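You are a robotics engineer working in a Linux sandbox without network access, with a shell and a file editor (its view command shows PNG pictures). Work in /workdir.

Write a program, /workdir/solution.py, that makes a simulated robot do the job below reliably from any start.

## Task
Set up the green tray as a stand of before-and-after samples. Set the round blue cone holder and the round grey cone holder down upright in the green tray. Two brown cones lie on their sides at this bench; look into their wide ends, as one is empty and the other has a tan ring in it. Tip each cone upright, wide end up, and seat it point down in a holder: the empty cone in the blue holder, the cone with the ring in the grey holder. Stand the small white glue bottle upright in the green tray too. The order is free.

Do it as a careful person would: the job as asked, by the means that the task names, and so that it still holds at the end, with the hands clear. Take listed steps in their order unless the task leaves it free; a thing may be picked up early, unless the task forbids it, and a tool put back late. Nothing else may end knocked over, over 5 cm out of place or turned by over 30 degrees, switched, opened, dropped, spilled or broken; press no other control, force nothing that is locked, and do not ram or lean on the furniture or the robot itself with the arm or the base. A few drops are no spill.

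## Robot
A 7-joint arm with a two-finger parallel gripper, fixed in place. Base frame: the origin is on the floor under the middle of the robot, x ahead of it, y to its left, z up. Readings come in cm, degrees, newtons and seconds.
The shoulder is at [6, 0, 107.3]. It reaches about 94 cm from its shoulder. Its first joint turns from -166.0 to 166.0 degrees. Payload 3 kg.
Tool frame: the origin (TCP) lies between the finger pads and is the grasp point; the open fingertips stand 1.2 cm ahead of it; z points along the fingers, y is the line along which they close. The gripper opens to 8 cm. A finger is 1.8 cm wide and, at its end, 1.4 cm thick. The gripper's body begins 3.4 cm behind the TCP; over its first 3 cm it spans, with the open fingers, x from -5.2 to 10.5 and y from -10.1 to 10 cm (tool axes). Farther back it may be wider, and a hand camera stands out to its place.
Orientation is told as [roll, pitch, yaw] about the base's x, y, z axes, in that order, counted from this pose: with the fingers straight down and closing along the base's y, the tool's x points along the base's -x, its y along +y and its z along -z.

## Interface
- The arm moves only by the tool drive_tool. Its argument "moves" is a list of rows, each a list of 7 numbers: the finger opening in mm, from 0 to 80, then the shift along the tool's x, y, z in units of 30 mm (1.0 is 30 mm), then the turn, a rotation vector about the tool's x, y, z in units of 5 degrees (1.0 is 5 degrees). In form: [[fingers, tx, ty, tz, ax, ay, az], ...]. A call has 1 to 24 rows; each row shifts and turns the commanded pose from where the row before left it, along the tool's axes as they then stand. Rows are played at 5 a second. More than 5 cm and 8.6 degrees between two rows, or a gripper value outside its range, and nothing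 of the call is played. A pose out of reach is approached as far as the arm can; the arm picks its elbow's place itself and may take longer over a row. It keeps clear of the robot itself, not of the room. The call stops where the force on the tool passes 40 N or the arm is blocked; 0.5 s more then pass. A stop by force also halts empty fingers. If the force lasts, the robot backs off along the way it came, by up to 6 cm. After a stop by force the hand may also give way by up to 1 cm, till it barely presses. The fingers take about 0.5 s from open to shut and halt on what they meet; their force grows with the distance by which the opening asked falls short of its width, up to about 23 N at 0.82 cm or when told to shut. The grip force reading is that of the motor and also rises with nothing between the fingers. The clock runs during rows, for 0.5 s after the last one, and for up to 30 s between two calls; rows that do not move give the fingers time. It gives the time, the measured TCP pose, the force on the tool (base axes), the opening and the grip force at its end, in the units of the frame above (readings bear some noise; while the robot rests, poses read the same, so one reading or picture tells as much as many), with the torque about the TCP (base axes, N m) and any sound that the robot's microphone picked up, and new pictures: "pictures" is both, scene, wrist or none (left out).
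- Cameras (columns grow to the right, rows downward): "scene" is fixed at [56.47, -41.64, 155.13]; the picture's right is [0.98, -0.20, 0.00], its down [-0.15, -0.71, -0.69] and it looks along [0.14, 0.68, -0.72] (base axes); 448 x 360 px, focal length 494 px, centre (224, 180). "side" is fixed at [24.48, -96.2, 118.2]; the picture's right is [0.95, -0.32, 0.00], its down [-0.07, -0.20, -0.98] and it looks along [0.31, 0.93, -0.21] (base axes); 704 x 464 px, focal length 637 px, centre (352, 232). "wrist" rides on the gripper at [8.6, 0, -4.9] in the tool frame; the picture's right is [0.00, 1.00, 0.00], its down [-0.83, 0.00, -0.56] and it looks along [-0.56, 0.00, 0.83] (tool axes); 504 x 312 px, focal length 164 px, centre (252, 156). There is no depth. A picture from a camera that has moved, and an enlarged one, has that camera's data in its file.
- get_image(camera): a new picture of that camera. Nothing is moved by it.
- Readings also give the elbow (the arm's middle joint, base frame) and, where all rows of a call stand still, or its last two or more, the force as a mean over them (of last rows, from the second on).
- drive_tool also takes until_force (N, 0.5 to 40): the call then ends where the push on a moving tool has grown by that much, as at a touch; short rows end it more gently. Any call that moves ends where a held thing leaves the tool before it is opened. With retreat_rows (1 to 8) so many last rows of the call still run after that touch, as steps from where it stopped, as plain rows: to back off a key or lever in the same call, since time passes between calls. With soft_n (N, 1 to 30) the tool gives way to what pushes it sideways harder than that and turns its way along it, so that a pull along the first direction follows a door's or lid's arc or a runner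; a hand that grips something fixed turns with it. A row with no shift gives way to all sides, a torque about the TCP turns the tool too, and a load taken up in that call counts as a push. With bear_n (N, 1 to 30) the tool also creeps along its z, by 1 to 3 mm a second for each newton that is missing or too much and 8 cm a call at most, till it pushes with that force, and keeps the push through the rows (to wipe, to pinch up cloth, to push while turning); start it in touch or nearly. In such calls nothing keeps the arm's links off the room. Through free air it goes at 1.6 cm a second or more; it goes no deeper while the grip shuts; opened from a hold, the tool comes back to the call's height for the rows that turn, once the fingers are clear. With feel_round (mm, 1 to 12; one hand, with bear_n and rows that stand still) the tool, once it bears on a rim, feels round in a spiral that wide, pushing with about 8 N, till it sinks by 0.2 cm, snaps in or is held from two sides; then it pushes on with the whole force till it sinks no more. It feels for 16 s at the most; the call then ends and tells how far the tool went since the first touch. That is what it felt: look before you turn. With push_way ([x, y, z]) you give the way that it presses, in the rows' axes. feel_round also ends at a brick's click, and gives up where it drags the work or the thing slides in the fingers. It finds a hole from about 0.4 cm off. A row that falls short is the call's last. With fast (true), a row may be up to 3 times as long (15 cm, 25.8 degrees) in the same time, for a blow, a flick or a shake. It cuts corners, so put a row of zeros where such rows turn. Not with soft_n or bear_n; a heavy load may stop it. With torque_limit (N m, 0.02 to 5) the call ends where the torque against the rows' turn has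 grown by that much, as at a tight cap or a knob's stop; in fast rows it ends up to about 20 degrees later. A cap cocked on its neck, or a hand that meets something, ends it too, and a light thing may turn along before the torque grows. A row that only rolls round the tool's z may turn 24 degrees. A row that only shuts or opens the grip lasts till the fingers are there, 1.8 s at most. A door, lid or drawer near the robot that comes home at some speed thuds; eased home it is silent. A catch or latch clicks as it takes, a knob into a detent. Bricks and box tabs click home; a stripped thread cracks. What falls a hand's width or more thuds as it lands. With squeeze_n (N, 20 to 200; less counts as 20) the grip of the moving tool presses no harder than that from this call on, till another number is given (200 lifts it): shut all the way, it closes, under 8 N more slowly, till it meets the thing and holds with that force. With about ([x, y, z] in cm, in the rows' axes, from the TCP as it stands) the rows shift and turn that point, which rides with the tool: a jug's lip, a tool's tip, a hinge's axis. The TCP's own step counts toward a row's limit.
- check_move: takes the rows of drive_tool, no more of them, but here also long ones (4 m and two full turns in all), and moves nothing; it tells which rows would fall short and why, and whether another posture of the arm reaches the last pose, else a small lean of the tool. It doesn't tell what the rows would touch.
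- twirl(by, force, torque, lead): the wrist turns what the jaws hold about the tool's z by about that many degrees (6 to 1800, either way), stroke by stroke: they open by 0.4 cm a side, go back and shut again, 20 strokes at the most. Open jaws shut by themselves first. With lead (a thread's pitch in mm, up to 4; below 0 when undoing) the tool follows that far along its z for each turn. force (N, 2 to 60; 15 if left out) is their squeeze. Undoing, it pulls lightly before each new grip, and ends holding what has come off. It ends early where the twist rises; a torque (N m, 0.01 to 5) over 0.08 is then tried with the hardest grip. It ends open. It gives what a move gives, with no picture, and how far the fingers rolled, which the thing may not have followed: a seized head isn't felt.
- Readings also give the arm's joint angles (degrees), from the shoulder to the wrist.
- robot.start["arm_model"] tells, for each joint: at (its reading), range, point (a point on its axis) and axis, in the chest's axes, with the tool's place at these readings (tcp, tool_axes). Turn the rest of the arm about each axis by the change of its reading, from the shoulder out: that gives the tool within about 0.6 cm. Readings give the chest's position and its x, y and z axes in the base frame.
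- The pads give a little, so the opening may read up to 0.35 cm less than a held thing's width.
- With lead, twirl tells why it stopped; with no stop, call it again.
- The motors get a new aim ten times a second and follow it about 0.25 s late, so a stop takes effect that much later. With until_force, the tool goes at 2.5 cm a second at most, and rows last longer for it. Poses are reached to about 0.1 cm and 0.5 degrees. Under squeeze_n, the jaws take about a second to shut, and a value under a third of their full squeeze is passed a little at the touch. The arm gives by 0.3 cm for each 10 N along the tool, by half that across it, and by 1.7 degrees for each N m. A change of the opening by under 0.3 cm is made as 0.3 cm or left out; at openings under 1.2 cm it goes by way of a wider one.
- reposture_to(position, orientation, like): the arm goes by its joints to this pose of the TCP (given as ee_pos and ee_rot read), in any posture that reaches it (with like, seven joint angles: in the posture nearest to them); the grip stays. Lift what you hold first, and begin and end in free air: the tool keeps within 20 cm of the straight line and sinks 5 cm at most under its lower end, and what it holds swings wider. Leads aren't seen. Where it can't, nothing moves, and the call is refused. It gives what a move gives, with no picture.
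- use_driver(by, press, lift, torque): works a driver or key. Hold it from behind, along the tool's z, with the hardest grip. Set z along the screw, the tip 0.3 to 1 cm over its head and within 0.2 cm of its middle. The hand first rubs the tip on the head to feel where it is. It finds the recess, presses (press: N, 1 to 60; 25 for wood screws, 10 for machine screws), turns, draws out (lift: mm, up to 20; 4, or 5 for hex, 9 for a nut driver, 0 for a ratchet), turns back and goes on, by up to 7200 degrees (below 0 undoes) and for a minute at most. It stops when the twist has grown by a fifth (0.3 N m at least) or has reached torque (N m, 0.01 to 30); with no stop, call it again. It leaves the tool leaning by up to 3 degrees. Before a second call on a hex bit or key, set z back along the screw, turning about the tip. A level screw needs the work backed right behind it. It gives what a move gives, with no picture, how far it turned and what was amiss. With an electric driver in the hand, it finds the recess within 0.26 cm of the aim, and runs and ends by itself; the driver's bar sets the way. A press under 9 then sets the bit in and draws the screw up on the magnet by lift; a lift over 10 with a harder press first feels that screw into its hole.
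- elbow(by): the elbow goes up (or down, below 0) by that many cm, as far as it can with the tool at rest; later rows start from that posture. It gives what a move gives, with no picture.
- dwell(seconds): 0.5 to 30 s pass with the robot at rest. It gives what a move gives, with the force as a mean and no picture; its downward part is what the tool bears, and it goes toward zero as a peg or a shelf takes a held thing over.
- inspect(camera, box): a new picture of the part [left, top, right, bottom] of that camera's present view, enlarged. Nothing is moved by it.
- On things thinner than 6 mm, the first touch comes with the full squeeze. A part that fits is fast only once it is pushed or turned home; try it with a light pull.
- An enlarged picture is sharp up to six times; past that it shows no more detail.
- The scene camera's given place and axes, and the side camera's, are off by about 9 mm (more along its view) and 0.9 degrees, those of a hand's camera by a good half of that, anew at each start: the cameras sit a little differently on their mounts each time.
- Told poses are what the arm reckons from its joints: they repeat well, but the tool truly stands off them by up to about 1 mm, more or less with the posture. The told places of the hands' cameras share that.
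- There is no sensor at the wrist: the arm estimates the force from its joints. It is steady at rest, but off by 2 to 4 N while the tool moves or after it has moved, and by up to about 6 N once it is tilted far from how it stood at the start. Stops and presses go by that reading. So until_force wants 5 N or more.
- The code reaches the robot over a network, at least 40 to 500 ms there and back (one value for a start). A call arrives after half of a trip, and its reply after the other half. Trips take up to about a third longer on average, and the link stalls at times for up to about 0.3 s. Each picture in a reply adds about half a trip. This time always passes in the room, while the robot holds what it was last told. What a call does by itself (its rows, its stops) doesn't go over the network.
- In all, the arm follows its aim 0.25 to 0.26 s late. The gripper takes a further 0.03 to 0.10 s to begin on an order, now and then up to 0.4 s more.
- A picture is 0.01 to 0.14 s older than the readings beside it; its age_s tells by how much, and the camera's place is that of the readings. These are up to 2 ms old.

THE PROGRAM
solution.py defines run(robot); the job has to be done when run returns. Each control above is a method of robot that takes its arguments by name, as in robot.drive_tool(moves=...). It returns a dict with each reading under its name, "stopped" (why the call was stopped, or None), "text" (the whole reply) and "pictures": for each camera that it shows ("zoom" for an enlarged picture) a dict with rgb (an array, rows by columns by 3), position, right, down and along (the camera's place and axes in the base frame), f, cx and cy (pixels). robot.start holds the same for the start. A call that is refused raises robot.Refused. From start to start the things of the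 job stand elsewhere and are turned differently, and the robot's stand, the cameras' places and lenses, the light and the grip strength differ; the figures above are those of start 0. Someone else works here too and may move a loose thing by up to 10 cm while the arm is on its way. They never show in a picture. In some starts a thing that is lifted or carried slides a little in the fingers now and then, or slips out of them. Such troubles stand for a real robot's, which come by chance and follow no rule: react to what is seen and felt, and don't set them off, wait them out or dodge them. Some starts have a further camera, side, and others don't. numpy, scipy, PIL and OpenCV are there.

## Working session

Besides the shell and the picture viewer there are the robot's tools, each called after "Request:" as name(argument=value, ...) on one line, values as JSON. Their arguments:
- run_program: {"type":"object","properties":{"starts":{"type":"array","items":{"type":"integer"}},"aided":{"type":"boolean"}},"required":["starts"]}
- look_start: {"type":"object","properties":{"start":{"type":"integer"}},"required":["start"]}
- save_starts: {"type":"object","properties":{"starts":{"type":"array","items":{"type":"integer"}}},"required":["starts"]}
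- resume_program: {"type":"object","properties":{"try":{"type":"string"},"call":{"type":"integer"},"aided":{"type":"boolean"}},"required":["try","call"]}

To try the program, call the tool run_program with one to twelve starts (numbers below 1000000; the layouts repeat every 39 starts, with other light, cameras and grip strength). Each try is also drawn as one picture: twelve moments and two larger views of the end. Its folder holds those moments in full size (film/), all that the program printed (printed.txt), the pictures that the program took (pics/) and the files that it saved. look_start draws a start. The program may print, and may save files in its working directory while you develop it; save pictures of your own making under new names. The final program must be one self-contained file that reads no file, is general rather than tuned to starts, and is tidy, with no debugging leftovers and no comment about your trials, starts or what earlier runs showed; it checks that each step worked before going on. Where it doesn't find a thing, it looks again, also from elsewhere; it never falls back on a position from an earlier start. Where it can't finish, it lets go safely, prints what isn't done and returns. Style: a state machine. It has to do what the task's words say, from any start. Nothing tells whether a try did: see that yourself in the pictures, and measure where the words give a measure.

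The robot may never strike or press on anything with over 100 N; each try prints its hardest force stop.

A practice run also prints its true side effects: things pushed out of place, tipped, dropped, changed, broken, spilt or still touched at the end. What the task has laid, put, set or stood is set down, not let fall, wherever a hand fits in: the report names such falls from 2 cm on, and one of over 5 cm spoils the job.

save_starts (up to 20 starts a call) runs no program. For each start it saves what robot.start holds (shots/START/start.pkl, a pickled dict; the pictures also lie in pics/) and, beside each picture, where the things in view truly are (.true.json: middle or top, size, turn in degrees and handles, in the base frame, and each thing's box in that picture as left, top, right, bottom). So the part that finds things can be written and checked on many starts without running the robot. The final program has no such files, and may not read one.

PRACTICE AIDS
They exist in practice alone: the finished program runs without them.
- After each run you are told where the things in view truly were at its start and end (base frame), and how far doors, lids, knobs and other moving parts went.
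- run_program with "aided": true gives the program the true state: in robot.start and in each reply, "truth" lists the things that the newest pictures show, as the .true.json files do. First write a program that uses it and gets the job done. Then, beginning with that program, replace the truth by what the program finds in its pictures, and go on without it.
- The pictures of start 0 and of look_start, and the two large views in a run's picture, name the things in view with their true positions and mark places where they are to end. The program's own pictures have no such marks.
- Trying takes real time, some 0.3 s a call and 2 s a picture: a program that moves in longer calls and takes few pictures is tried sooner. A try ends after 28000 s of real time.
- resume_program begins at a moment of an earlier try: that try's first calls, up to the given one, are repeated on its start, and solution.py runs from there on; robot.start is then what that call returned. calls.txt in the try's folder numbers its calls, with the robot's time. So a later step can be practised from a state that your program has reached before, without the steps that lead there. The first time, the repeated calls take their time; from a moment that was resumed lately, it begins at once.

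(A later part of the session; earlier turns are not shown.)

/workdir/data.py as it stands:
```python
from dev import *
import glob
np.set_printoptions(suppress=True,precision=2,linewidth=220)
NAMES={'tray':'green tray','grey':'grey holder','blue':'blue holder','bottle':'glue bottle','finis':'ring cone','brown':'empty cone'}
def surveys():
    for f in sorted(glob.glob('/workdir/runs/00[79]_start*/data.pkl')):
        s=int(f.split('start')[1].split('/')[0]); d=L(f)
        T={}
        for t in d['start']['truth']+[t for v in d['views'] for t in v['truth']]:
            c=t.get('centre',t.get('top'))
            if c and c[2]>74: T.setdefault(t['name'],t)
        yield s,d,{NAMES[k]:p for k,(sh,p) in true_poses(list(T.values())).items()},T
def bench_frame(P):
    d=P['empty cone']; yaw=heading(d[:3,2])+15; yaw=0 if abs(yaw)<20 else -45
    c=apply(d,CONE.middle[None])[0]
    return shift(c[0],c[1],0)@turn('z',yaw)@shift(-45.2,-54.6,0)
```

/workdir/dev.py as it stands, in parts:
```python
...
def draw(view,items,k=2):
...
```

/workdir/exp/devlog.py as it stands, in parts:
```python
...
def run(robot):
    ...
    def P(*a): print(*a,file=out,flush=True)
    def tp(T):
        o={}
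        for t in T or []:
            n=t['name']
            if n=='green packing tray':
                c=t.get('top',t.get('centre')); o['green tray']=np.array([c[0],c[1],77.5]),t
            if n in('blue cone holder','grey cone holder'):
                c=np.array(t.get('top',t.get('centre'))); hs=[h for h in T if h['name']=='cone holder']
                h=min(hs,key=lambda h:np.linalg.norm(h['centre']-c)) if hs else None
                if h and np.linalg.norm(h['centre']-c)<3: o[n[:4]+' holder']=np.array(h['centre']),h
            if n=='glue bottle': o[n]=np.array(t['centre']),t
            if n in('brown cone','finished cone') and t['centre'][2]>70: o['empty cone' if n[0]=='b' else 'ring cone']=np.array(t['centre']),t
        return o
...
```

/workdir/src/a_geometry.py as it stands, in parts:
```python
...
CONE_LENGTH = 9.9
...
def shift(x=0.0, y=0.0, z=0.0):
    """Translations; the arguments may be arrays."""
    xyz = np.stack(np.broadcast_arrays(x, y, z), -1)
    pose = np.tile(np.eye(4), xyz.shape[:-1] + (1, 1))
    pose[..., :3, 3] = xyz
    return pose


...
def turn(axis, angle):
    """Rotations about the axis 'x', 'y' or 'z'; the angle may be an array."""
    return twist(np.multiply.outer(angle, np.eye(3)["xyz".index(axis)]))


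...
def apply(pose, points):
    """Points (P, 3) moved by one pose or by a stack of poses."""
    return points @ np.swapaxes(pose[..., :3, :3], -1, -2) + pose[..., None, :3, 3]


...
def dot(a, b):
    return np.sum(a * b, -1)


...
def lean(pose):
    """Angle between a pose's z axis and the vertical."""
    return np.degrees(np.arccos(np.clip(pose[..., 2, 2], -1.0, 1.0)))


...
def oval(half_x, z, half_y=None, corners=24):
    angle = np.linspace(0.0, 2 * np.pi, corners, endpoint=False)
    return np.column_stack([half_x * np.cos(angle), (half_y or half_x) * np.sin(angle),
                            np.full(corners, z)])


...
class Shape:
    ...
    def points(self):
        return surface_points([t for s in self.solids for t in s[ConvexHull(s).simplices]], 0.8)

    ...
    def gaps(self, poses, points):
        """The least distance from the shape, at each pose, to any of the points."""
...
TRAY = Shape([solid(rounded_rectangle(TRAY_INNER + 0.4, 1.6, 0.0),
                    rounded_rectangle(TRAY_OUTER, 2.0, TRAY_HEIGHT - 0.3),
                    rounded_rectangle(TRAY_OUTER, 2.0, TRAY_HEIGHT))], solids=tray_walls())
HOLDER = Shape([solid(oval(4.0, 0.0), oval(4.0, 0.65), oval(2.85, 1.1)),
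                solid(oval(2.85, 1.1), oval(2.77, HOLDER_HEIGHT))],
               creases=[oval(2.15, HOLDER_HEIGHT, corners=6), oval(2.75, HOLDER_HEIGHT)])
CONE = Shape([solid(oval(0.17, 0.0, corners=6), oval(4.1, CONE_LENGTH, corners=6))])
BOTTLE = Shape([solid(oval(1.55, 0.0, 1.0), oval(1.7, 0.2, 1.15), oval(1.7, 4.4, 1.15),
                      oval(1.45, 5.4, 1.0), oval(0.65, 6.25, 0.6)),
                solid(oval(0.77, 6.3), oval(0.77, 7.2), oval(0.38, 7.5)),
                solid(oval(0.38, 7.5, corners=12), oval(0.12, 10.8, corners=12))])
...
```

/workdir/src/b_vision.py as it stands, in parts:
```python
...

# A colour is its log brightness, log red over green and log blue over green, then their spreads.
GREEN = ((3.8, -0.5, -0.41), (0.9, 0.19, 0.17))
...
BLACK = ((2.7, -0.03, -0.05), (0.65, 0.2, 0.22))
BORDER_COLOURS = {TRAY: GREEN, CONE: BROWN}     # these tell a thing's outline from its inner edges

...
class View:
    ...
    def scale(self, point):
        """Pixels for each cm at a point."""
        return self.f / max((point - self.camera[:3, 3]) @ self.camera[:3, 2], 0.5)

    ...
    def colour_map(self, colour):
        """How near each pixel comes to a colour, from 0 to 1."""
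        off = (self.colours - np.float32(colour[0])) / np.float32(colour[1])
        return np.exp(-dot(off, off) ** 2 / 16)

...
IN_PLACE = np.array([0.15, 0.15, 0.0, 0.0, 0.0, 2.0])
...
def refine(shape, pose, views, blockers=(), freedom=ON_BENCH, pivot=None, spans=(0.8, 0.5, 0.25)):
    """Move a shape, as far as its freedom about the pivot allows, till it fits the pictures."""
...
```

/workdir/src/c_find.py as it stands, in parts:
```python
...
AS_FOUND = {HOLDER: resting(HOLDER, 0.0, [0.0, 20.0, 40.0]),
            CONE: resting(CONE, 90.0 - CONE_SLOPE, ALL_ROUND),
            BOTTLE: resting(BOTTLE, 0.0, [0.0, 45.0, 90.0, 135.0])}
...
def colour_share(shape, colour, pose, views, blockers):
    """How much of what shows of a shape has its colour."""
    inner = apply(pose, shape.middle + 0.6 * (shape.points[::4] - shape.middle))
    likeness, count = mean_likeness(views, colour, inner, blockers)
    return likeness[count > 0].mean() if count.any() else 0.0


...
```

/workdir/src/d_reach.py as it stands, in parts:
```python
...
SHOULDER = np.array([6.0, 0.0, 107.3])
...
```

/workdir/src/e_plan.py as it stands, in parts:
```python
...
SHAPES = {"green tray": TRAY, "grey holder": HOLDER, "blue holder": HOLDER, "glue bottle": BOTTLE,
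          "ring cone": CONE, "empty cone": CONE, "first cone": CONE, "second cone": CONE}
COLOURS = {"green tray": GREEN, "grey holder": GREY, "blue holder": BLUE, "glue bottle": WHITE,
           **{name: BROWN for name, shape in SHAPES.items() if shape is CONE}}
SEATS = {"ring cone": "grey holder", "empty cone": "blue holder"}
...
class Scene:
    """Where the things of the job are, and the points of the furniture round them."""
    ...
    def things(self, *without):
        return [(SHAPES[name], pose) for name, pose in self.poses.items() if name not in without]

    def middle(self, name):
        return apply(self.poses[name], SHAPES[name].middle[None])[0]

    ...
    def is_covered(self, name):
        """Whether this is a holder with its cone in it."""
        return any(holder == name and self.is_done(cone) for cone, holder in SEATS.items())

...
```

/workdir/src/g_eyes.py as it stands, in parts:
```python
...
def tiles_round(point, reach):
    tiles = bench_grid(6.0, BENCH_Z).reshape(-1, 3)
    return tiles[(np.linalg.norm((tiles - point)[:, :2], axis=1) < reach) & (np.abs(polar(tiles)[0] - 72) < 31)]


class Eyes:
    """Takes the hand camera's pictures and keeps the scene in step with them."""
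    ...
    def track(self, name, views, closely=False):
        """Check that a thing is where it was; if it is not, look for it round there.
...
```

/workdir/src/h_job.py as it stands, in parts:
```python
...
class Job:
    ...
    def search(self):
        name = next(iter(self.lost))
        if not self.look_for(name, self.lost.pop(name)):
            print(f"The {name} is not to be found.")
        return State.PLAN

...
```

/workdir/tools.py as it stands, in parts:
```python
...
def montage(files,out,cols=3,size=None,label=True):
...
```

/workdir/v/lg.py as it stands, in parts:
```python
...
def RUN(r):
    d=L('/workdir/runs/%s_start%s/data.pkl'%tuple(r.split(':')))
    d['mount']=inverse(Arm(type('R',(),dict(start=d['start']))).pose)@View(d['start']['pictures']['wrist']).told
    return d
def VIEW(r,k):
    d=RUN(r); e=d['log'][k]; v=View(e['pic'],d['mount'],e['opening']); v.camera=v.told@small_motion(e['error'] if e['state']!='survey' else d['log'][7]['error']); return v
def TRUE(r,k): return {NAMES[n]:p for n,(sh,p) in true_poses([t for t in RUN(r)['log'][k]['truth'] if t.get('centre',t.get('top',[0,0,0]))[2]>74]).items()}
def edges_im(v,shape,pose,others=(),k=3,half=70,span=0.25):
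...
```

View /workdir/pics/m.png

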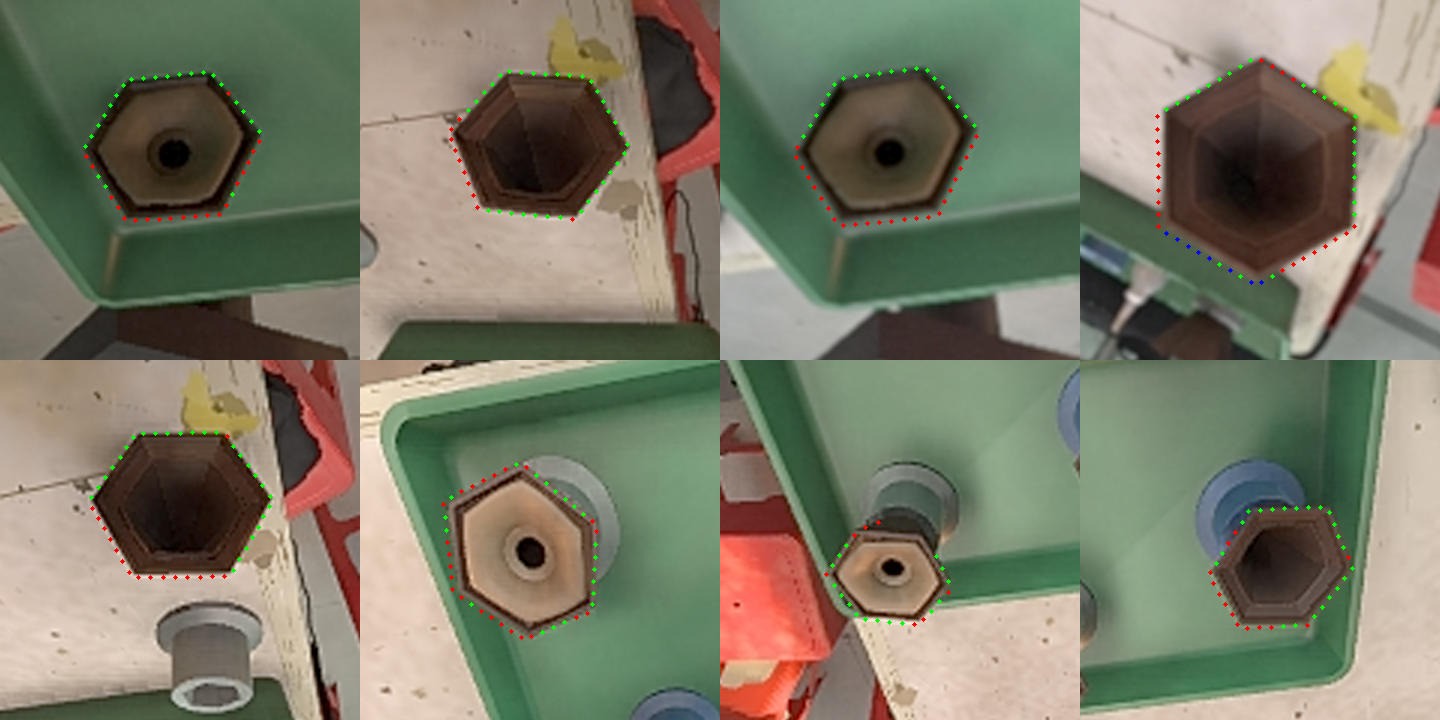

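```bash
cd /workdir && cat > ed.py <<'E'
def sub(f,a,b):
    f='/workdir/src/'+f if '/' not in f else f
    s=open(f).read(); assert s.count(a)==1,(f,a,s.count(a)); open(f,'w').write(s.replace(a,b))
def between(f,a,b,new):
    f='/workdir/src/'+f if '/' not in f else f
    s=open(f).read(); assert s.count(a)==1,(f,a,s.count(a)); i=s.index(a); j=s.index(b,i) if b else len(s); open(f,'w').write(s[:i]+new+s[j:])
E
python - <<'E'
from ed import *
between('b_vision.py','# A colour is','BORDER_COLOURS','''# A colour has one or more shades: log brightness, log red over green and log blue over green,
# and then the spreads of these.
GREEN = ((3.8, -0.5, -0.41, 0.9, 0.19, 0.17),)
BLUE = ((4.1, -0.18, 0.25, 0.7, 0.17, 0.14),)
GREY = ((4.2, 0.0, -0.11, 0.5, 0.12, 0.12),)
WHITE = ((4.9, 0.08, -0.13, 0.55, 0.14, 0.13),)
WOOD = ((4.0, 0.45, -0.6, 0.7, 0.17, 0.19),)
BLACK = ((2.7, -0.03, -0.05, 0.65, 0.2, 0.22),)
BROWN = ((3.5, 0.34, -0.2, 0.6, 0.19, 0.2),         # a cone's outside,
         (2.5, 0.45, -0.24, 0.6, 0.27, 0.22),       # its inside
         (3.9, 0.25, -0.36, 0.45, 0.12, 0.1))       # and the ring
''')
sub('b_vision.py','''        off = (self.colours - np.float32(colour[0])) / np.float32(colour[1])
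        return np.exp(-dot(off, off) ** 2 / 16)''','''        offs = [(self.colours - shade[:3]) / shade[3:] for shade in np.float32(colour)]
        return np.exp(-np.min([dot(off, off) for off in offs], 0) ** 2 / 16)''')
sub('a_geometry.py','oval(4.1, CONE_LENGTH','oval(4.05, CONE_LENGTH')
E
cat > v/e1.py <<'E'
from lg import *
import multiprocessing as mp, pickle, collections, glob
class Dummy: pass
def eyes_for(r,T):
    sc=Scene(); sc.poses=dict(T); e=Eyes.__new__(Eyes); e.scene=sc; return e
def one(r):
    rng=np.random.default_rng(1); out=[]; d=RUN(r); known={}
    for k,e in enumerate(d['log']):
        T=TRUE(r,k); known.update(T)
        if e['state'] in('survey','search') or abs(e['error']).max()>2: continue
        held=e['move']['name'] if e['opening']<7.6 and e['move'] else None
        v=VIEW(r,k)
        for n in T:
            if n==held: continue
            sh=SHAPES[n]; c=apply(T[n],sh.middle[None])[0]
            if sh is not CONE and lean(T[n])>5: continue
            close=e['state']=='review' or (e['state']=='identify' and sh is CONE and np.linalg.norm(c-v.tool[:3,3])<22) or (bool(e['move']) and e['state']!='identify' and (n==e['move']['name'] or (n==SEATS.get(e['move']['name']) and e['state']=='carry' and np.linalg.norm(c-v.tool[:3,3])<19)))
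            if not close and rng.random()<0.5: continue
            if e['state']=='review' and not c[2]>77.9: continue
            for mode in('same','moved'):
                E=eyes_for(r,known); 
                if E.scene.is_covered(n): break
                if mode=='same': D=shift(*rng.normal(0,0.1,2),0); a=rng.normal(0,2)
                else:
                    if sh is TRAY or (sh is CONE and lean(T[n])<30): continue
                    q=rng.uniform(0,6.28); m=rng.uniform(2,10); D=shift(m*np.cos(q),m*np.sin(q),0); a=rng.uniform(-30,30)
                p=D@shift(*c)@turn('z',a*(0.1 if sh is TRAY else 1))@shift(*-c)@T[n]
                if mode=='moved' and sh.gaps(p[None],E.scene.points(n))[0]<0: continue
                E.scene.poses[n]=p
                res=E.track(n,[v],close); err=np.linalg.norm((E.scene.middle(n)-c)[:2])
                out.append((r,k,n,'seated' if sh is CONE and lean(T[n])<30 else n.split()[1],close,mode,res.name,err))
    return out
if __name__=='__main__':
    cv2.setNumThreads(1)
    rs=['%s:%s'%(f.split('/')[3][:3],f.split('start')[1].split('/')[0]) for g in sys.argv[1:] for f in sorted(glob.glob('/workdir/runs/%s_start*/data.pkl'%g))]
    with mp.Pool(2) as P: out=sum(P.map(one,rs,1),[])
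    pickle.dump(out,open('e1.pkl','wb'))
    G=collections.defaultdict(list)
    for o in out: G[o[5],o[4],o[3]].append(o)
    for k in sorted(G):
        c=collections.Counter(o[6]+('!' if o[6] in('SAME','MOVED') and o[7]>0.6 else '') for o in G[k]); er=[o[7] for o in G[k] if o[6] in('SAME','MOVED')] or [0]
        print(k,dict(c),np.percentile(er,[50,90]))
E
cd v && export OMP_NUM_THREADS=1 OPENBLAS_NUM_THREADS=1 && time python e1.py 012
```

```text
('moved', False, 'bottle') {'HIDDEN': 110, 'GONE': 2, 'MOVED': 20, 'SAME!': 2, 'MOVED!': 3} [0.25 1.29]
('moved', False, 'cone') {'HIDDEN': 101, 'MOVED': 12, 'GONE': 1, 'MOVED!': 1} [0.14 0.31]
('moved', False, 'holder') {'HIDDEN': 67, 'MOVED': 18, 'MOVED!': 1, 'GONE': 3} [0.18 0.39]
('moved', True, 'bottle') {'MOVED': 20, 'HIDDEN': 8, 'GONE': 1} [0.09 0.28]
('moved', np.True_, 'cone') {'MOVED': 66, 'GONE': 4} [0.16 0.26]
('moved', True, 'holder') {'MOVED': 25, 'HIDDEN': 7, 'GONE': 17} [0.13 0.25]
('same', False, 'bottle') {'HIDDEN': 112, 'SAME': 36} [0.11 0.18]
('same', False, 'cone') {'HIDDEN': 132, 'SAME': 22} [0.15 0.21]
('same', False, 'holder') {'HIDDEN': 108, 'SAME': 30, 'GONE': 3} [0.14 0.21]
('same', False, 'seated') {'HIDDEN': 57, 'SAME': 3} [0.12 0.18]
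('same', False, 'tray') {'HIDDEN': 116, 'SAME': 23} [0.09 0.14]
('same', True, 'bottle') {'SAME': 25, 'HIDDEN': 8} [0.18 0.26]
('same', np.True_, 'cone') {'SAME': 80} [0.14 0.28]
('same', True, 'holder') {'SAME': 59, 'HIDDEN': 14, 'MOVED!': 3, 'GONE': 20} [0.14 0.36]
('same', True, 'seated') {'SAME': 35, 'GONE': 2} [0.12 0.18]
real	1m27.573s
user	2m33.634s
sys	0m2.695s
```

```bash
cd /workdir/v && cat > e2.py <<'E'
from lg import *
out=L('e1.pkl'); cond=eval('lambda r,k,n,kind,close,mode,res,err: '+sys.argv[1])
bad=[o for o in out if cond(*o)]; print(len(bad)); ims=[]
bad=bad[::max(1,len(bad)//12)][:12]
for r,k,n,*rest in bad:
    known={}
    for j in range(k+1): known.update(TRUE(r,j))
    v=VIEW(r,k); sh=SHAPES[n]; o=[(SHAPES[m],p) for m,p in known.items() if m!=n]
    f=refine(sh,known[n],[v],o,IN_PLACE,spans=(0.35,0.25)); cs=colour_share(sh,COLOURS[n],f.pose,[v],o)
    im=edges_im(v,sh,f.pose,o,3,50)
    cv2.putText(im,'%s %d %s %s'%(r,k,RUN(r)['log'][k]['state'],rest[3]),(3,14),0,0.5,(0,255,255),1); cv2.putText(im,'sup %.2f sh %.2f col %.2f'%(f.support,f.share,cs),(3,32),0,0.5,(0,255,255),1); ims.append(im)
montage(ims,'/workdir/pics/m.png',4)
E
python e2.py "kind=='holder' and mode=='same' and (res=='GONE' or err>0.6)"
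```

```text
26
```

View /workdir/pics/m.png

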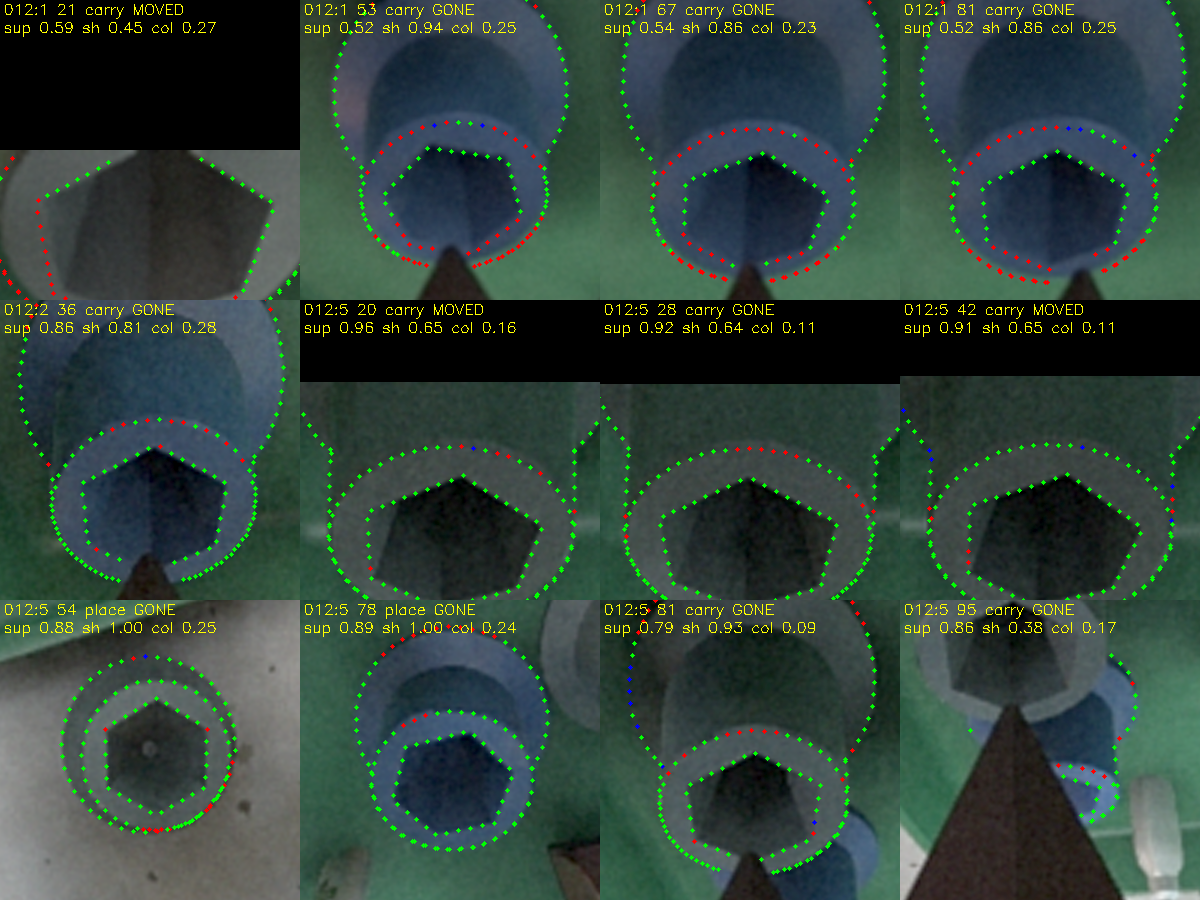

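```bash
cd /workdir && cat > v/show.sh <<'E'
# compact view of a dev log
grep -v -E "^(grasp    -> CARRY|approach -> GRASP|carry    -> CARRY|      touch|      find|      ring |      check)" $1 | sed -E 's/ q \[.*//; s/ cpu=[0-9.]+//; s/  +/ /g; s/ t=[0-9]+//; s/ op [0-9.]+$//' | cut -c1-${2:-130} | awk '/^(identify|review|search)/{i=1;print $1,$2,$3,$4;next} /^(plan|survey)/{i=0} !(i&&/^ (green|grey|blue|glue|ring|empty) [a-z]+ \[/)'
E
bash v/show.sh runs/012_start1/dev.txt | head -75; echo; bash v/show.sh runs/012_start2/dev.txt | head -8
```

```text
survey -> IDENTIFY pic=7 [-0.51 -0.64 1.17 -0.36 0.3 -0.08] 2705
 green tray [13.05 70.87 77.5 ] green err [ 0.05 -0.13 0. ] yaw -0 tilt 0/None
 blue holder [33.02 80.92 77.6 ] blue err [ 0.12 -0.18 0. ] yaw -4 tilt 0/0
 first cone [ 7.7 63.54 77.15] 
 second cone [45.33 59.46 76.75] 
 grey holder [33.06 60.8 77.6 ] grey err [ 0.06 -0.2 0. ] yaw 1 tilt 0/0
 glue bottle [-65.99 67.19 80.4 ] glue err [-116.49 -11.91 0. ] yaw 65 tilt 0/0
 track first cone GONE 
 track second cone GONE 
identify -> PLAN pic=15
plan -> APPROACH pic=15 grey holder final=1 | r66.6 a66 z79.1 tilt34 to100 | r79.0 a89 z79.5 tilt34 to45
carry -> PLACE pic=18 grey err [-0.07 0.06 -0.02] yaw -0 tilt 0/0
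place -> PLAN pic=19 grey err [-0.05 -0.14 0. ] yaw 0 tilt 0/0
plan -> APPROACH pic=19 ring cone final=1 | r67.9 a88 z79.8 tilt31 to124 | r78.4 a88 z85.8 tilt55 to61
 slid 0.09 1.3
carry -> PLACE pic=22 ring err [-0.05 -0.14 -0.39] yaw 0 tilt 1/0
 track ring cone GONE ring err [ 0.04 -0.12 0. ] yaw 0 tilt 0/1
place -> PLAN pic=23 ring err [ 0.04 -0.12 0. ] yaw 0 tilt 0/1
plan -> SEARCH pic=23 ring cone final=1 | r67.7 a88 z80.0 tilt30 to122 | r78.1 a88 z85.8 tilt56 to67
search -> PLAN pic=33
plan -> APPROACH pic=33 blue holder final=1 | r85.2 a71 z78.9 tilt24 to37 | r63.2 a84 z79.3 tilt24 to165
 track blue holder GONE blue err [-2.33 7.34 0. ] yaw -2 tilt 0/0
grasp -> PLAN pic=35
plan -> SEARCH pic=35 blue holder final=1 | r85.0 a71 z78.9 tilt24 to37 | r63.2 a84 z79.3 tilt24 to165
search -> PLAN pic=37
plan -> APPROACH pic=37 blue holder final=1 | r78.7 a68 z78.7 tilt12 to61 | r63.0 a84 z79.1 tilt12 to0
 slid 0.11 7.4
 slid 1.15 26.4
carry -> PLACE pic=41 blue err [ 0.02 0.03 -0.41] yaw 8 tilt 26/7
 track blue holder GONE blue err [0.03 0.25 1.51] yaw 7 tilt 27/0
place -> PLAN pic=42 blue err [0.03 0.25 1.51] yaw 7 tilt 27/0
plan -> SEARCH pic=42 blue holder final=1 | r78.3 a67 z78.7 tilt46 to67 | r61.8 a84 z79.1 tilt46 to1
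search -> PLAN pic=44
plan -> APPROACH pic=44 empty cone final=1 | r72.2 a53 z79.4 tilt45 to89 | r61.6 a84 z85.9 tilt32 to-2
 slid 0.16 0.5
 track blue holder GONE blue err [ 0.05 -0.15 0. ] yaw 0 tilt 0/0
 slid 0.40 2.4
 track blue holder HIDDEN blue err [ 0.05 -0.15 0. ] yaw 0 tilt 0/0
carry -> PLACE pic=48 empty err [-0.23 -0.12 -0.03] yaw -0 tilt 73/73
place -> PLAN pic=49 empty err [-0.17 -0.13 -0.03] yaw 1 tilt 71/71
plan -> SEARCH pic=49 empty cone final=0 | r72.2 a53 z79.5 tilt43 to92 | r72.2 a53 z79.5 tilt43 to92
search -> PLAN pic=51
plan -> APPROACH pic=51 empty cone final=1 | r72.3 a53 z79.4 tilt51 to97 | r61.7 a84 z85.9 tilt24 to-22
 track blue holder GONE blue err [ 0.07 -0.18 0. ] yaw -20 tilt 0/0
 track blue holder HIDDEN blue err [ 0.07 -0.18 0. ] yaw -20 tilt 0/0
carry -> PLACE pic=55 empty err [-0.19 -0.05 0.11] yaw 0 tilt 71/70
place -> PLAN pic=56 empty err [-0.12 -0.08 0.01] yaw 0 tilt 72/71
plan -> SEARCH pic=56 empty cone final=0 | r72.3 a53 z79.4 tilt51 to97 | r72.3 a53 z79.4 tilt51 to97
search -> PLAN pic=58
plan -> APPROACH pic=58 empty cone final=1 | r72.3 a53 z79.4 tilt45 to90 | r61.4 a84 z85.8 tilt33 to-4
 track blue holder GONE blue err [ 0.07 -0.15 -0.03] yaw 1 tilt 2/0
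 track blue holder HIDDEN blue err [ 0.07 -0.15 -0.03] yaw 1 tilt 2/0
carry -> PLACE pic=62 empty err [-0.23 -0.13 0.06] yaw 1 tilt 72/71
place -> PLAN pic=63 empty err [-0.17 -0.15 0.03] yaw 1 tilt 72/71
plan -> SEARCH pic=63 empty cone final=0 | r72.3 a53 z79.4 tilt45 to91 | r72.3 a53 z79.4 tilt45 to91
search -> PLAN pic=65
plan -> APPROACH pic=65 empty cone final=1 | r72.3 a53 z79.4 tilt46 to90 | r61.4 a84 z85.9 tilt33 to1
 slid 0.22 1.0
 track blue holder GONE blue err [ 0.07 -0.17 0.03] yaw 5 tilt 1/0
 track blue holder HIDDEN blue err [ 0.07 -0.17 0.03] yaw 5 tilt 1/0
carry -> PLACE pic=69 empty err [-0.22 -0.05 -0.03] yaw -0 tilt 71/72
place -> PLAN pic=70 empty err [-0.23 -0.11 0.01] yaw 0 tilt 71/71
plan -> SEARCH pic=70 empty cone final=0 | r72.3 a53 z79.5 tilt46 to91 | r72.3 a53 z79.5 tilt46 to91
search -> PLAN pic=72
plan -> APPROACH pic=72 empty cone final=1 | r72.3 a53 z79.4 tilt45 to91 | r61.4 a84 z85.8 tilt33 to-6
 slid 0.22 1.2
 slid 0.75 4.1
 track blue holder GONE blue err [ 0.08 -0.15 -0.05] yaw -1 tilt 2/0
 slid 0.89 5.3
 track blue holder HIDDEN blue err [ 0.08 -0.15 -0.05] yaw -1 tilt 2/0
carry -> PLACE pic=76 empty err [-0.21 -0.1 -0.08] yaw -0 tilt 74/74
place -> PLAN pic=77 empty err [-0.18 -0.12 -0.02] yaw 1 tilt 71/71
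plan -> SEARCH pic=77 empty cone final=0 | r72.5 a53 z79.6 tilt40 to101 | r72.5 a53 z79.6 tilt40 to101
search -> PLAN pic=79
plan -> APPROACH pic=79 empty cone final=1 | r72.3 a53 z79.4 tilt45 to92 | r61.6 a83 z85.9 tilt32 to-2

survey -> IDENTIFY pic=7 [-0.25 0.09 0.9 -0.26 -0.3 -0.13] 3178
 green tray [13.13 65.98 77.5 ] green err [ 0.13 -0.02 0. ] yaw -0 tilt 0/None
 blue holder [37.3 75.15 77.6 ] blue err [ 0.2 -0.05 0. ] yaw -1 tilt 0/0
 first cone [ 7.75 58.66 77.15] 
 second cone [45.38 54.59 76.75] 
 grey holder [33.16 55.94 77.6 ] grey err [ 0.16 -0.06 0. ] yaw -0 tilt 0/0
 glue bottle [-65.82 60.77 80.4 ] glue err [-114.52 -3.73 0. ] yaw 44 tilt 0/0
 track second cone GONE 
```

```bash
cd /workdir && bash v/show.sh runs/012_start5/dev.txt | head -50; grep -c check runs/012_start*/dev.txt; grep STOP runs/012_start*/dev.txt | cut -c1-220
```

```text
survey -> IDENTIFY pic=7 [-0.17 -0.07 -0.16 -0.3 -0.07 0.08] 2029
 green tray [59.22 41.69 77.5 ] green err [-0.08 0.09 0. ] yaw -0 tilt 0/None
 blue holder [92.87 22.12 77.6 ] blue err [0.07 0.12 0. ] yaw 14 tilt 0/0
 first cone [77.71 13.87 76.75] 
 second cone [50.23 40.47 77.15] 
 grey holder [67.25 23.21 77.6 ] grey err [0.05 0.11 0. ] yaw 1 tilt 0/0
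 glue bottle [90.31 4.54 80.4 ] glue err [0.11 0.04 0. ] yaw 4 tilt 0/0
 track second cone GONE 
identify -> PLAN pic=12
plan -> APPROACH pic=12 grey holder final=1 | r65.5 a21 z78.7 tilt0 to114 | r76.5 a35 z79.1 tilt0 to60
carry -> PLACE pic=15 grey err [-0.03 -0.03 -0.01] yaw -1 tilt 1/1
 track grey holder GONE grey err [-0.08 -0.02 0. ] yaw -2 tilt 0/0
place -> PLAN pic=16 grey err [-0.08 -0.02 0. ] yaw -2 tilt 0/0
plan -> SEARCH pic=16 grey holder final=1 | r65.5 a21 z78.7 tilt0 to114 | r76.5 a35 z79.1 tilt0 to62
search -> PLAN pic=18
plan -> APPROACH pic=18 ring cone final=1 | r64.3 a42 z79.8 tilt34 to136 | r75.2 a35 z85.8 tilt50 to5
 track grey holder MOVED grey err [ 1.43 15.33 -0.4 ] yaw 30 tilt 0/0
 track grey holder HIDDEN grey err [ 1.43 15.33 -0.4 ] yaw 30 tilt 0/0
carry -> PLACE pic=22 ring err [-0.11 0.02 -0.02] yaw -0 tilt 70/71
place -> PLAN pic=23 ring err [ 0.03 0.06 -0.03] yaw -1 tilt 71/71
plan -> APPROACH pic=23 grey holder final=0 | r86.2 a42 z79.9 tilt34 to24 | r78.6 a22 z79.9 tilt34 to-76
 track grey holder GONE grey err [ 1.43 15.33 -0.4 ] yaw 30 tilt 0/0
approach -> PLAN pic=24 grey err [ 1.43 15.33 -0.4 ] yaw 30 tilt 0/0
plan -> SEARCH pic=24 grey holder final=0 | r86.2 a42 z79.9 tilt34 to24 | r78.6 a22 z79.9 tilt34 to-76
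search -> PLAN pic=26
plan -> APPROACH pic=26 ring cone final=1 | r64.5 a42 z79.8 tilt34 to136 | r75.1 a35 z85.8 tilt51 to-3
 track grey holder GONE grey err [0.16 0.11 0.06] yaw -2 tilt 4/0
 track grey holder HIDDEN grey err [0.16 0.11 0.06] yaw -2 tilt 4/0
carry -> PLACE pic=30 ring err [-0.07 0.07 0.05] yaw 0 tilt 71/71
place -> PLAN pic=31 ring err [ 0.02 0.05 -0. ] yaw 0 tilt 71/71
plan -> SEARCH pic=31 ring cone final=0 | r64.5 a42 z79.8 tilt34 to136 | r64.5 a42 z79.8 tilt34 to136
search -> PLAN pic=33
plan -> APPROACH pic=33 ring cone final=1 | r64.5 a42 z79.8 tilt35 to136 | r75.3 a35 z85.8 tilt49 to7
 slid 0.17 0.4
 track grey holder GONE grey err [0.09 0.16 0.02] yaw 6 tilt 1/0
 track grey holder HIDDEN grey err [0.09 0.16 0.02] yaw 6 tilt 1/0
carry -> PLACE pic=37 ring err [-0.14 0.08 -0.07] yaw 0 tilt 71/71
place -> PLAN pic=38 ring err [0.03 0.09 0.04] yaw 0 tilt 72/71
plan -> SEARCH pic=38 ring cone final=0 | r64.6 a41 z80.0 tilt34 to135 | r64.6 a41 z80.0 tilt34 to135
search -> PLAN pic=40
plan -> APPROACH pic=40 ring cone final=1 | r64.7 a41 z79.8 tilt35 to136 | r75.2 a35 z85.8 tilt50 to8
 slid 0.18 0.9
 track grey holder MOVED grey err [ 1.54 15.37 -0.4 ] yaw 13 tilt 0/0
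 track grey holder HIDDEN grey err [ 1.54 15.37 -0.4 ] yaw 13 tilt 0/0
carry -> PLACE pic=44 ring err [-0.17 -0. 0.06] yaw 0 tilt 72/72
place -> PLAN pic=45 ring err [ 0.07 -0.03 0.05] yaw 0 tilt 72/71
plan -> APPROACH pic=45 glue bottle final=1 | r84.2 a3 z79.3 tilt32 to-2 | r75.6 a39 z79.7 tilt32 to15
carry -> PLACE pic=48 glue err [-0.06 0.23 0.08] yaw 9 tilt 0/0
 track grey holder GONE grey err [-0.96 17.07 -0.4 ] yaw 11 tilt 0/0
place -> PLAN pic=49 glue err [0.04 0.09 0. ] yaw 1 tilt 0/0
runs/012_start0/dev.txt:20
runs/012_start1/dev.txt:0
runs/012_start2/dev.txt:0
runs/012_start3/dev.txt:0
runs/012_start4/dev.txt:0
runs/012_start5/dev.txt:0
runs/012_start6/dev.txt:0
runs/012_start8/dev.txt:0
runs/012_start1/dev.txt:      STOP stopped in row 15: the held thing left the tool; the commanded pose is now the measured one [0.6, -0.3, -0.7]
```

```bash
cd /workdir && grep -n "" runs/012_start1/dev.txt | sed -E 's/ cpu=[0-9.]+//; s/  +/ /g' | cut -c1-150 | awk 'NR>=47 && NR<=76' | grep -v -E "^[0-9]+: (green|grey|blue|glue|ring|empty) [a-z]+ \["; echo ...; grep -B6 -A14 STOP runs/012_start1/dev.txt | sed -E 's/ cpu=[0-9.]+//; s/  +/ /g' | cut -c1-150; cd v; cat > c4.py <<'E'
from lg import *
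r='012:1'; ims=[]
for k in (33,34,37,38,39,40,41):
    e=RUN(r)['log'][k]; v=VIEW(r,k); T=TRUE(r,k)
    b=[t for t in e['truth'] if t['name']=='blue cone holder']
    print(k,e['state'],[(t['top'],t['yaw'],t.get('tilt')) for t in b],v.tool[:3,3])
    im=draw(v,[(HOLDER,e['poses']['blue holder'])],1); cv2.putText(im,str(k),(5,15),0,0.6,(0,255,255),2); ims.append(im)
montage(ims[:2]+ims[3:],'/workdir/pics/m.png',3)
E
python c4.py
```

```text
50:plan -> APPROACH t=209 pic=33 blue holder final=1 | r85.2 a71 z78.9 tilt24 to37 | r63.2 a84 z79.3 tilt24 to165
51:approach -> GRASP t=237 pic=34 blue err [ 0.07 -0.46 0. ] yaw 1 tilt 0/0 op 7.97 q [ 49 58 28 69 -9 40 -41]
52: find blue holder False
53: track blue holder GONE blue err [-2.33 7.34 0. ] yaw -2 tilt 0/0
54:grasp -> PLAN t=247 pic=35 op 8.00
55:plan -> SEARCH t=247 pic=35 blue holder final=1 | r85.0 a71 z78.9 tilt24 to37 | r63.2 a84 z79.3 tilt24 to165
56: find blue holder True
57:search -> PLAN t=255 pic=37 [-0.51 -0.64 1.17 -0.36 0.3 -0.08] 2705
63:plan -> APPROACH t=255 pic=37 blue holder final=1 | r78.7 a68 z78.7 tilt12 to61 | r63.0 a84 z79.1 tilt12 to0
64:approach -> GRASP t=264 pic=38 blue err [ 0.06 -0.23 0. ] yaw 2 tilt 0/0 op 8.00 q [ 42 56 34 69 -20 56 -57]
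65:grasp -> CARRY t=272 pic=38 op 5.20
66:carry -> CARRY t=276 pic=39 blue err [ 0.17 -0.25 0.01] yaw 3 tilt 0/0 op 5.18 q [ 68 35 14 117 -25 18 21]
67: slid 0.11 7.4
68:carry -> CARRY t=278 pic=40 blue err [-0.03 -0. 0.15] yaw 3 tilt 7/0 op 5.18 q [ 72 34 8 121 -29 6 27]
69: slid 1.15 26.4
70:carry -> PLACE t=278 pic=41 blue err [ 0.02 0.03 -0.41] yaw 8 tilt 26/7 op 5.18 q [ 72 34 8 121 -29 6 27]
71: touch z=79.57 [0.8, -1.3, -3.5]
72: find blue holder False
73: track blue holder GONE blue err [0.03 0.25 1.51] yaw 7 tilt 27/0
74:place -> PLAN t=283 pic=42 blue err [0.03 0.25 1.51] yaw 7 tilt 27/0 op 7.98 q [ 62 18 19 131 -22 13 20]
75:plan -> SEARCH t=283 pic=42 blue holder final=1 | r78.3 a67 z78.7 tilt46 to67 | r61.8 a84 z79.1 tilt46 to1
76: find blue holder True
...
 empty cone [45.53 59.25 76.78] empty err [-0.17 -0.15 -0.02] yaw 1 tilt 71/71
 blue holder [13.17 62.34 78. ] blue err [ 0.07 -0.16 0. ] yaw -24 tilt 0/0
plan -> APPROACH t=582 pic=93 empty cone final=1 | r72.4 a53 z79.4 tilt45 to92 | r61.7 a84 z85.9 tilt32 to-27
approach -> GRASP t=588 pic=94 empty err [-0.2 -0.17 -0.02] yaw 1 tilt 71/71 op 8.00 q [ 7 71 54 64 -7 73 33]
grasp -> CARRY t=596 pic=94 op 6.96
 slid 0.19 1.3
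 STOP stopped in row 15: the held thing left the tool; the commanded pose is now the measured one [0.6, -0.3, -0.7]
 travel FAILED r61.7 a84 z92.2 tilt31 to-28 from r64.3 a78 z94.6 tilt21 to-13
carry -> PLAN t=604 pic=95 op 7.94 q [ 30 25 50 118 -46 32 62]
plan -> SEARCH t=604 pic=95 empty cone final=1 | r72.4 a53 z79.4 tilt45 to94 | r61.7 a84 z86.0 tilt31 to-28
 find empty cone True
search -> PLAN t=610 pic=97 [-0.51 -0.64 1.17 -0.36 0.3 -0.08] 2705
 green tray [13.05 70.87 77.5 ] green err [ 0.05 -0.13 0. ] yaw -0 tilt 0/0
 grey holder [ 7.84 78.68 78. ] grey err [ 0.04 -0.12 0. ] yaw 0 tilt 0/0
 glue bottle [-65.99 67.19 80.4 ] glue err [-116.49 -11.91 0. ] yaw 65 tilt 0/0
 blue holder [13.17 62.34 78. ] blue err [ 0.17 -0.16 0. ] yaw -24 tilt 0/0
 empty cone [12.19 75.08 77.15] empty err [-0.01 -0.22 -0.05] yaw 28 tilt 71/71
plan -> REVIEW t=610 pic=97 
 find grey holder False
 track grey holder GONE grey err [ 0.04 -0.12 0. ] yaw 0 tilt 0/0
 track glue bottle HIDDEN glue err [-116.49 -11.91 0. ] yaw 65 tilt 0/0
33 approach [([32.9, 81.1, 75.5], -172.0, None)] [34.63 76.57 88.91]
34 grasp [([35.3, 73.3, 75.5], -169.0, None)] [34.31 76.21 88.92]
37 approach [([35.3, 73.3, 75.5], -169.0, None)] [36.72 71.3  89.4 ]
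38 carry [([35.2, 73.4, 76.5], -170.0, None)] [35.36 73.08 79.73]
39 carry [([13.1, 62.9, 77.3], 141.0, None)] [12.99 62.46 80.54]
40 carry [([13.2, 62.9, 77.4], 140.0, None)] [13.01 62.11 80.54]
41 place [([13.1, 62.5, 75.9], 141.0, None)] [12.51 58.56 89.91]
```

View /workdir/pics/m.png

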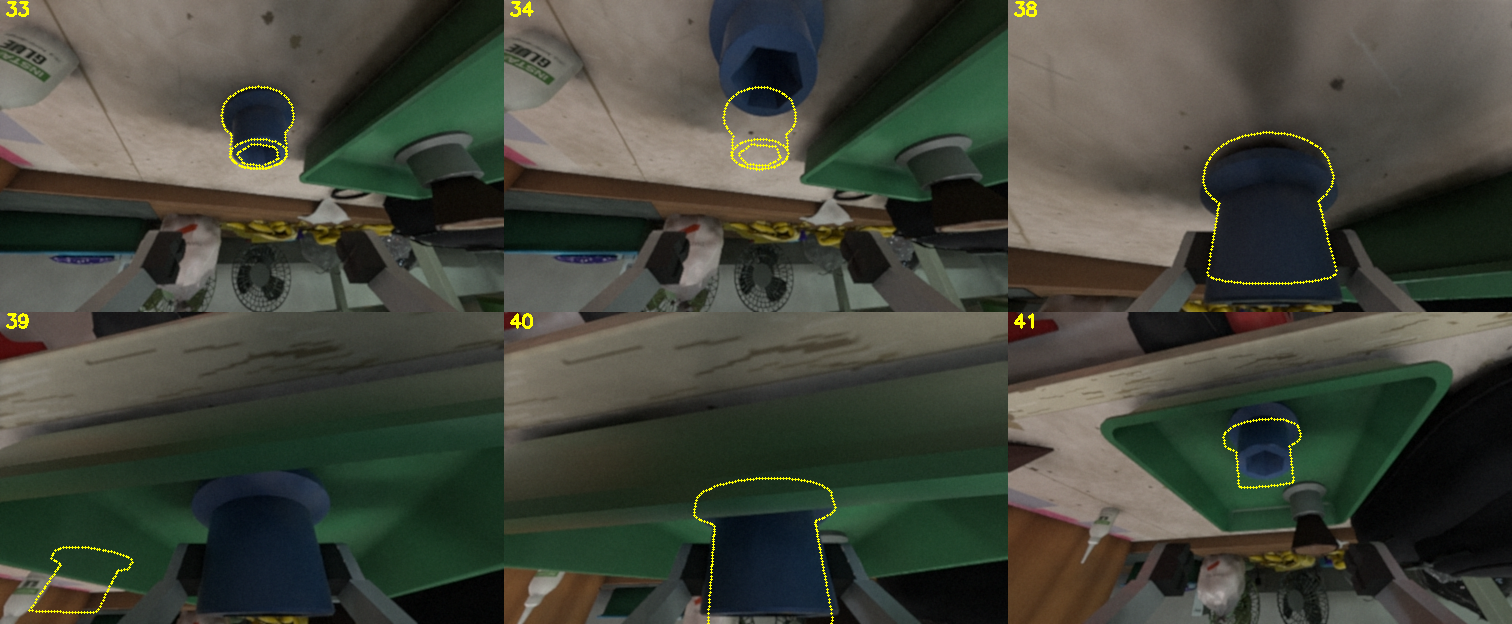

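```bash
cd /workdir/v && cat > c5.py <<'E'
from lg import *
import time
ims=[]
for s in (1,2,8,0,4):
    r='012:%d'%s; d=RUN(r); V=[VIEW(r,k) for k in range(7)]; T={}
    for k in range(7): T.update(TRUE(r,k))
    sc=Scene(); sc.poses={n:p for n,p in T.items() if n!='glue bottle'}; t=time.time()
    fits=search(BOTTLE,WHITE,AS_FOUND[BOTTLE],V,tiles_round(SHOULDER,np.inf),sc.floor,sc.things())
    f=refine(BOTTLE,T['glue bottle'],V,sc.things())
    print(s,'%.0fs'%(time.time()-t),'true %.2f col %.2f'%(f.support,colour_share(BOTTLE,WHITE,f.pose,V,sc.things())),T['glue bottle'][:2,3],[(tuple(x.pose[:2,3].round().astype(int).tolist()),round(float(x.support),2)) for x in fits], [round(float(v.scale(f.pose[:3,3])),1) for v in V])
    if s in(1,2,8):
        ims+=[edges_im(V[k],BOTTLE,f.pose,sc.things(),3,40) for k in (1,3,4,5,6)]
montage(ims,'/workdir/pics/m.png',5)
E
python c5.py
```

```text
1 11s true 0.46 col 0.97 [50.5 79.1] [((-67, 67), 0.56), ((51, 79), 0.52), ((-78, 66), 0.5)] [12.5, 3.9, 2.9, 3.3, 5.1, 3.4, 5.2]
2 11s true 0.62 col 0.88 [48.7 64.5] [((-77, 60), 0.68), ((-66, 61), 0.65), ((49, 64), 0.63)] [10.7, 4.3, 2.9, 3.9, 6.0, 3.9, 6.1]
8 9s true 0.79 col 0.97 [87.  -0.8] [((-12, 100), 0.91), ((87, -1), 0.79), ((-7, 95), 0.62)] [19.1, 4.3, 2.5, 3.8, 5.9, 3.5, 5.5]
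0 10s true 0.88 col 0.93 [96.2  8.8] [((96, 9), 0.88), ((-9, 102), 0.88)] [13.0, 3.2, 2.6, 3.2, 5.0, 3.2, 5.0]
4 11s true 0.80 col 0.97 [95.9  7.1] [((96, 7), 0.79), ((-9, 97), 0.74), ((-16, 103), 0.63)] [17.6, 3.8, 2.5, 3.3, 5.2, 3.2, 5.0]
```

View /workdir/pics/m.png

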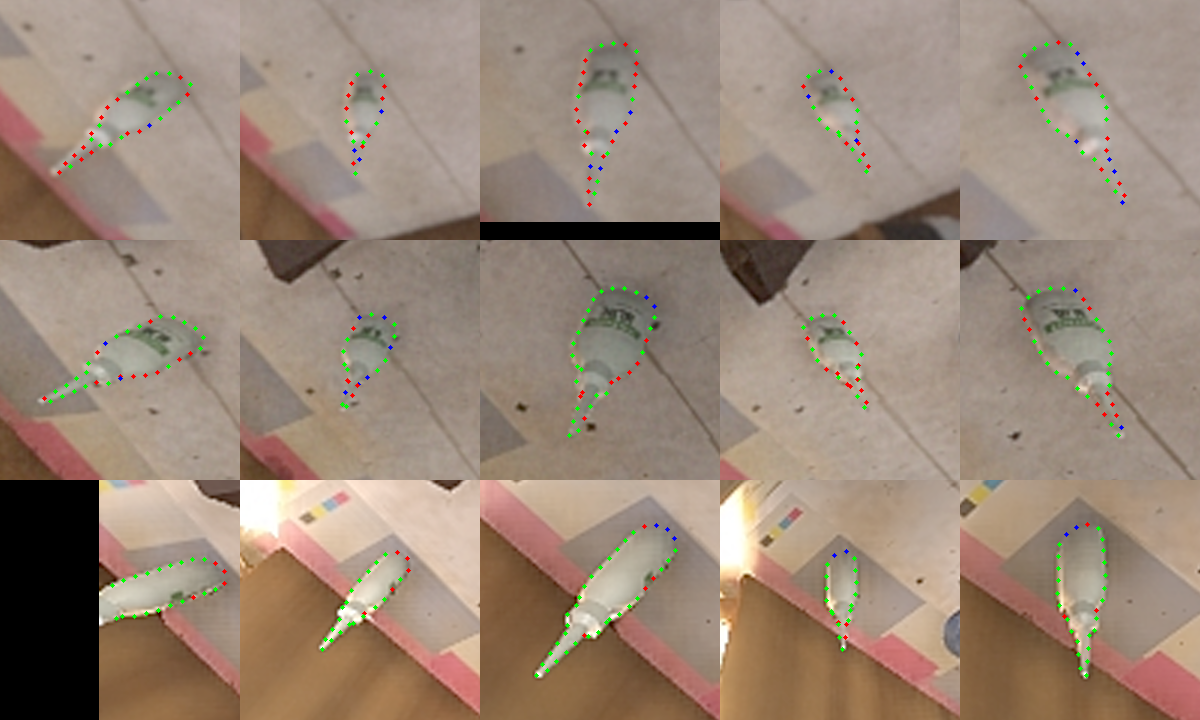

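```bash
cd /workdir/v && cat > c6.py <<'E'
from lg import *
O=np.array([[1,1,1]/np.sqrt(3),[1,-1,0]/np.sqrt(2),[1,1,-2]/np.sqrt(6)]).T
for s in (0,1,2,3,4,5,6,8):
    o=[]
    for k in (3,4):
        v=VIEW('012:%d'%s,k); g=np.abs(np.diff(v.smooth@O,axis=1)).reshape(-1,3); o.append((np.percentile(g,[25,50,75],axis=0)*100).round(1).T.ravel())
    print(s,*o)
E
python c6.py
```

```text
0 [ 2.9  7.3 19.9  0.5  1.1  2.8  0.6  1.5  3.6] [ 2.2  5.2 12.2  0.4  0.8  1.7  0.5  1.   2.1]
1 [ 3.8  8.9 20.   0.8  1.8  4.   0.9  2.   4.3] [ 3.2  7.1 14.4  0.7  1.4  2.9  0.7  1.5  2.9]
2 [ 5.  11.2 22.8  1.1  2.4  4.8  1.2  2.7  5.4] [ 4.3  9.5 18.1  1.   2.1  3.9  1.1  2.3  4.1]
3 [ 4.2  9.8 21.3  0.8  1.8  3.7  1.   2.2  4.4] [ 3.6  8.  15.9  0.7  1.5  2.8  0.8  1.7  3.2]
4 [ 3.2  7.9 20.4  0.5  1.1  2.8  0.6  1.3  3.3] [ 2.4  5.7 13.   0.4  0.8  1.7  0.4  0.9  1.9]
5 [ 4.8 10.9 23.6  1.1  2.4  5.   1.2  2.6  5.5] [ 4.   9.  18.   0.9  2.   3.8  0.9  2.   3.8]
6 [ 3.8  9.  20.3  0.8  1.7  3.8  0.9  2.   4.3] [ 3.2  7.2 14.5  0.6  1.4  2.7  0.7  1.6  3. ]
8 [ 3.1  7.9 20.5  0.5  1.1  2.8  0.6  1.4  3.4] [ 2.5  6.  14.2  0.4  0.9  1.8  0.5  1.   2.1]
```

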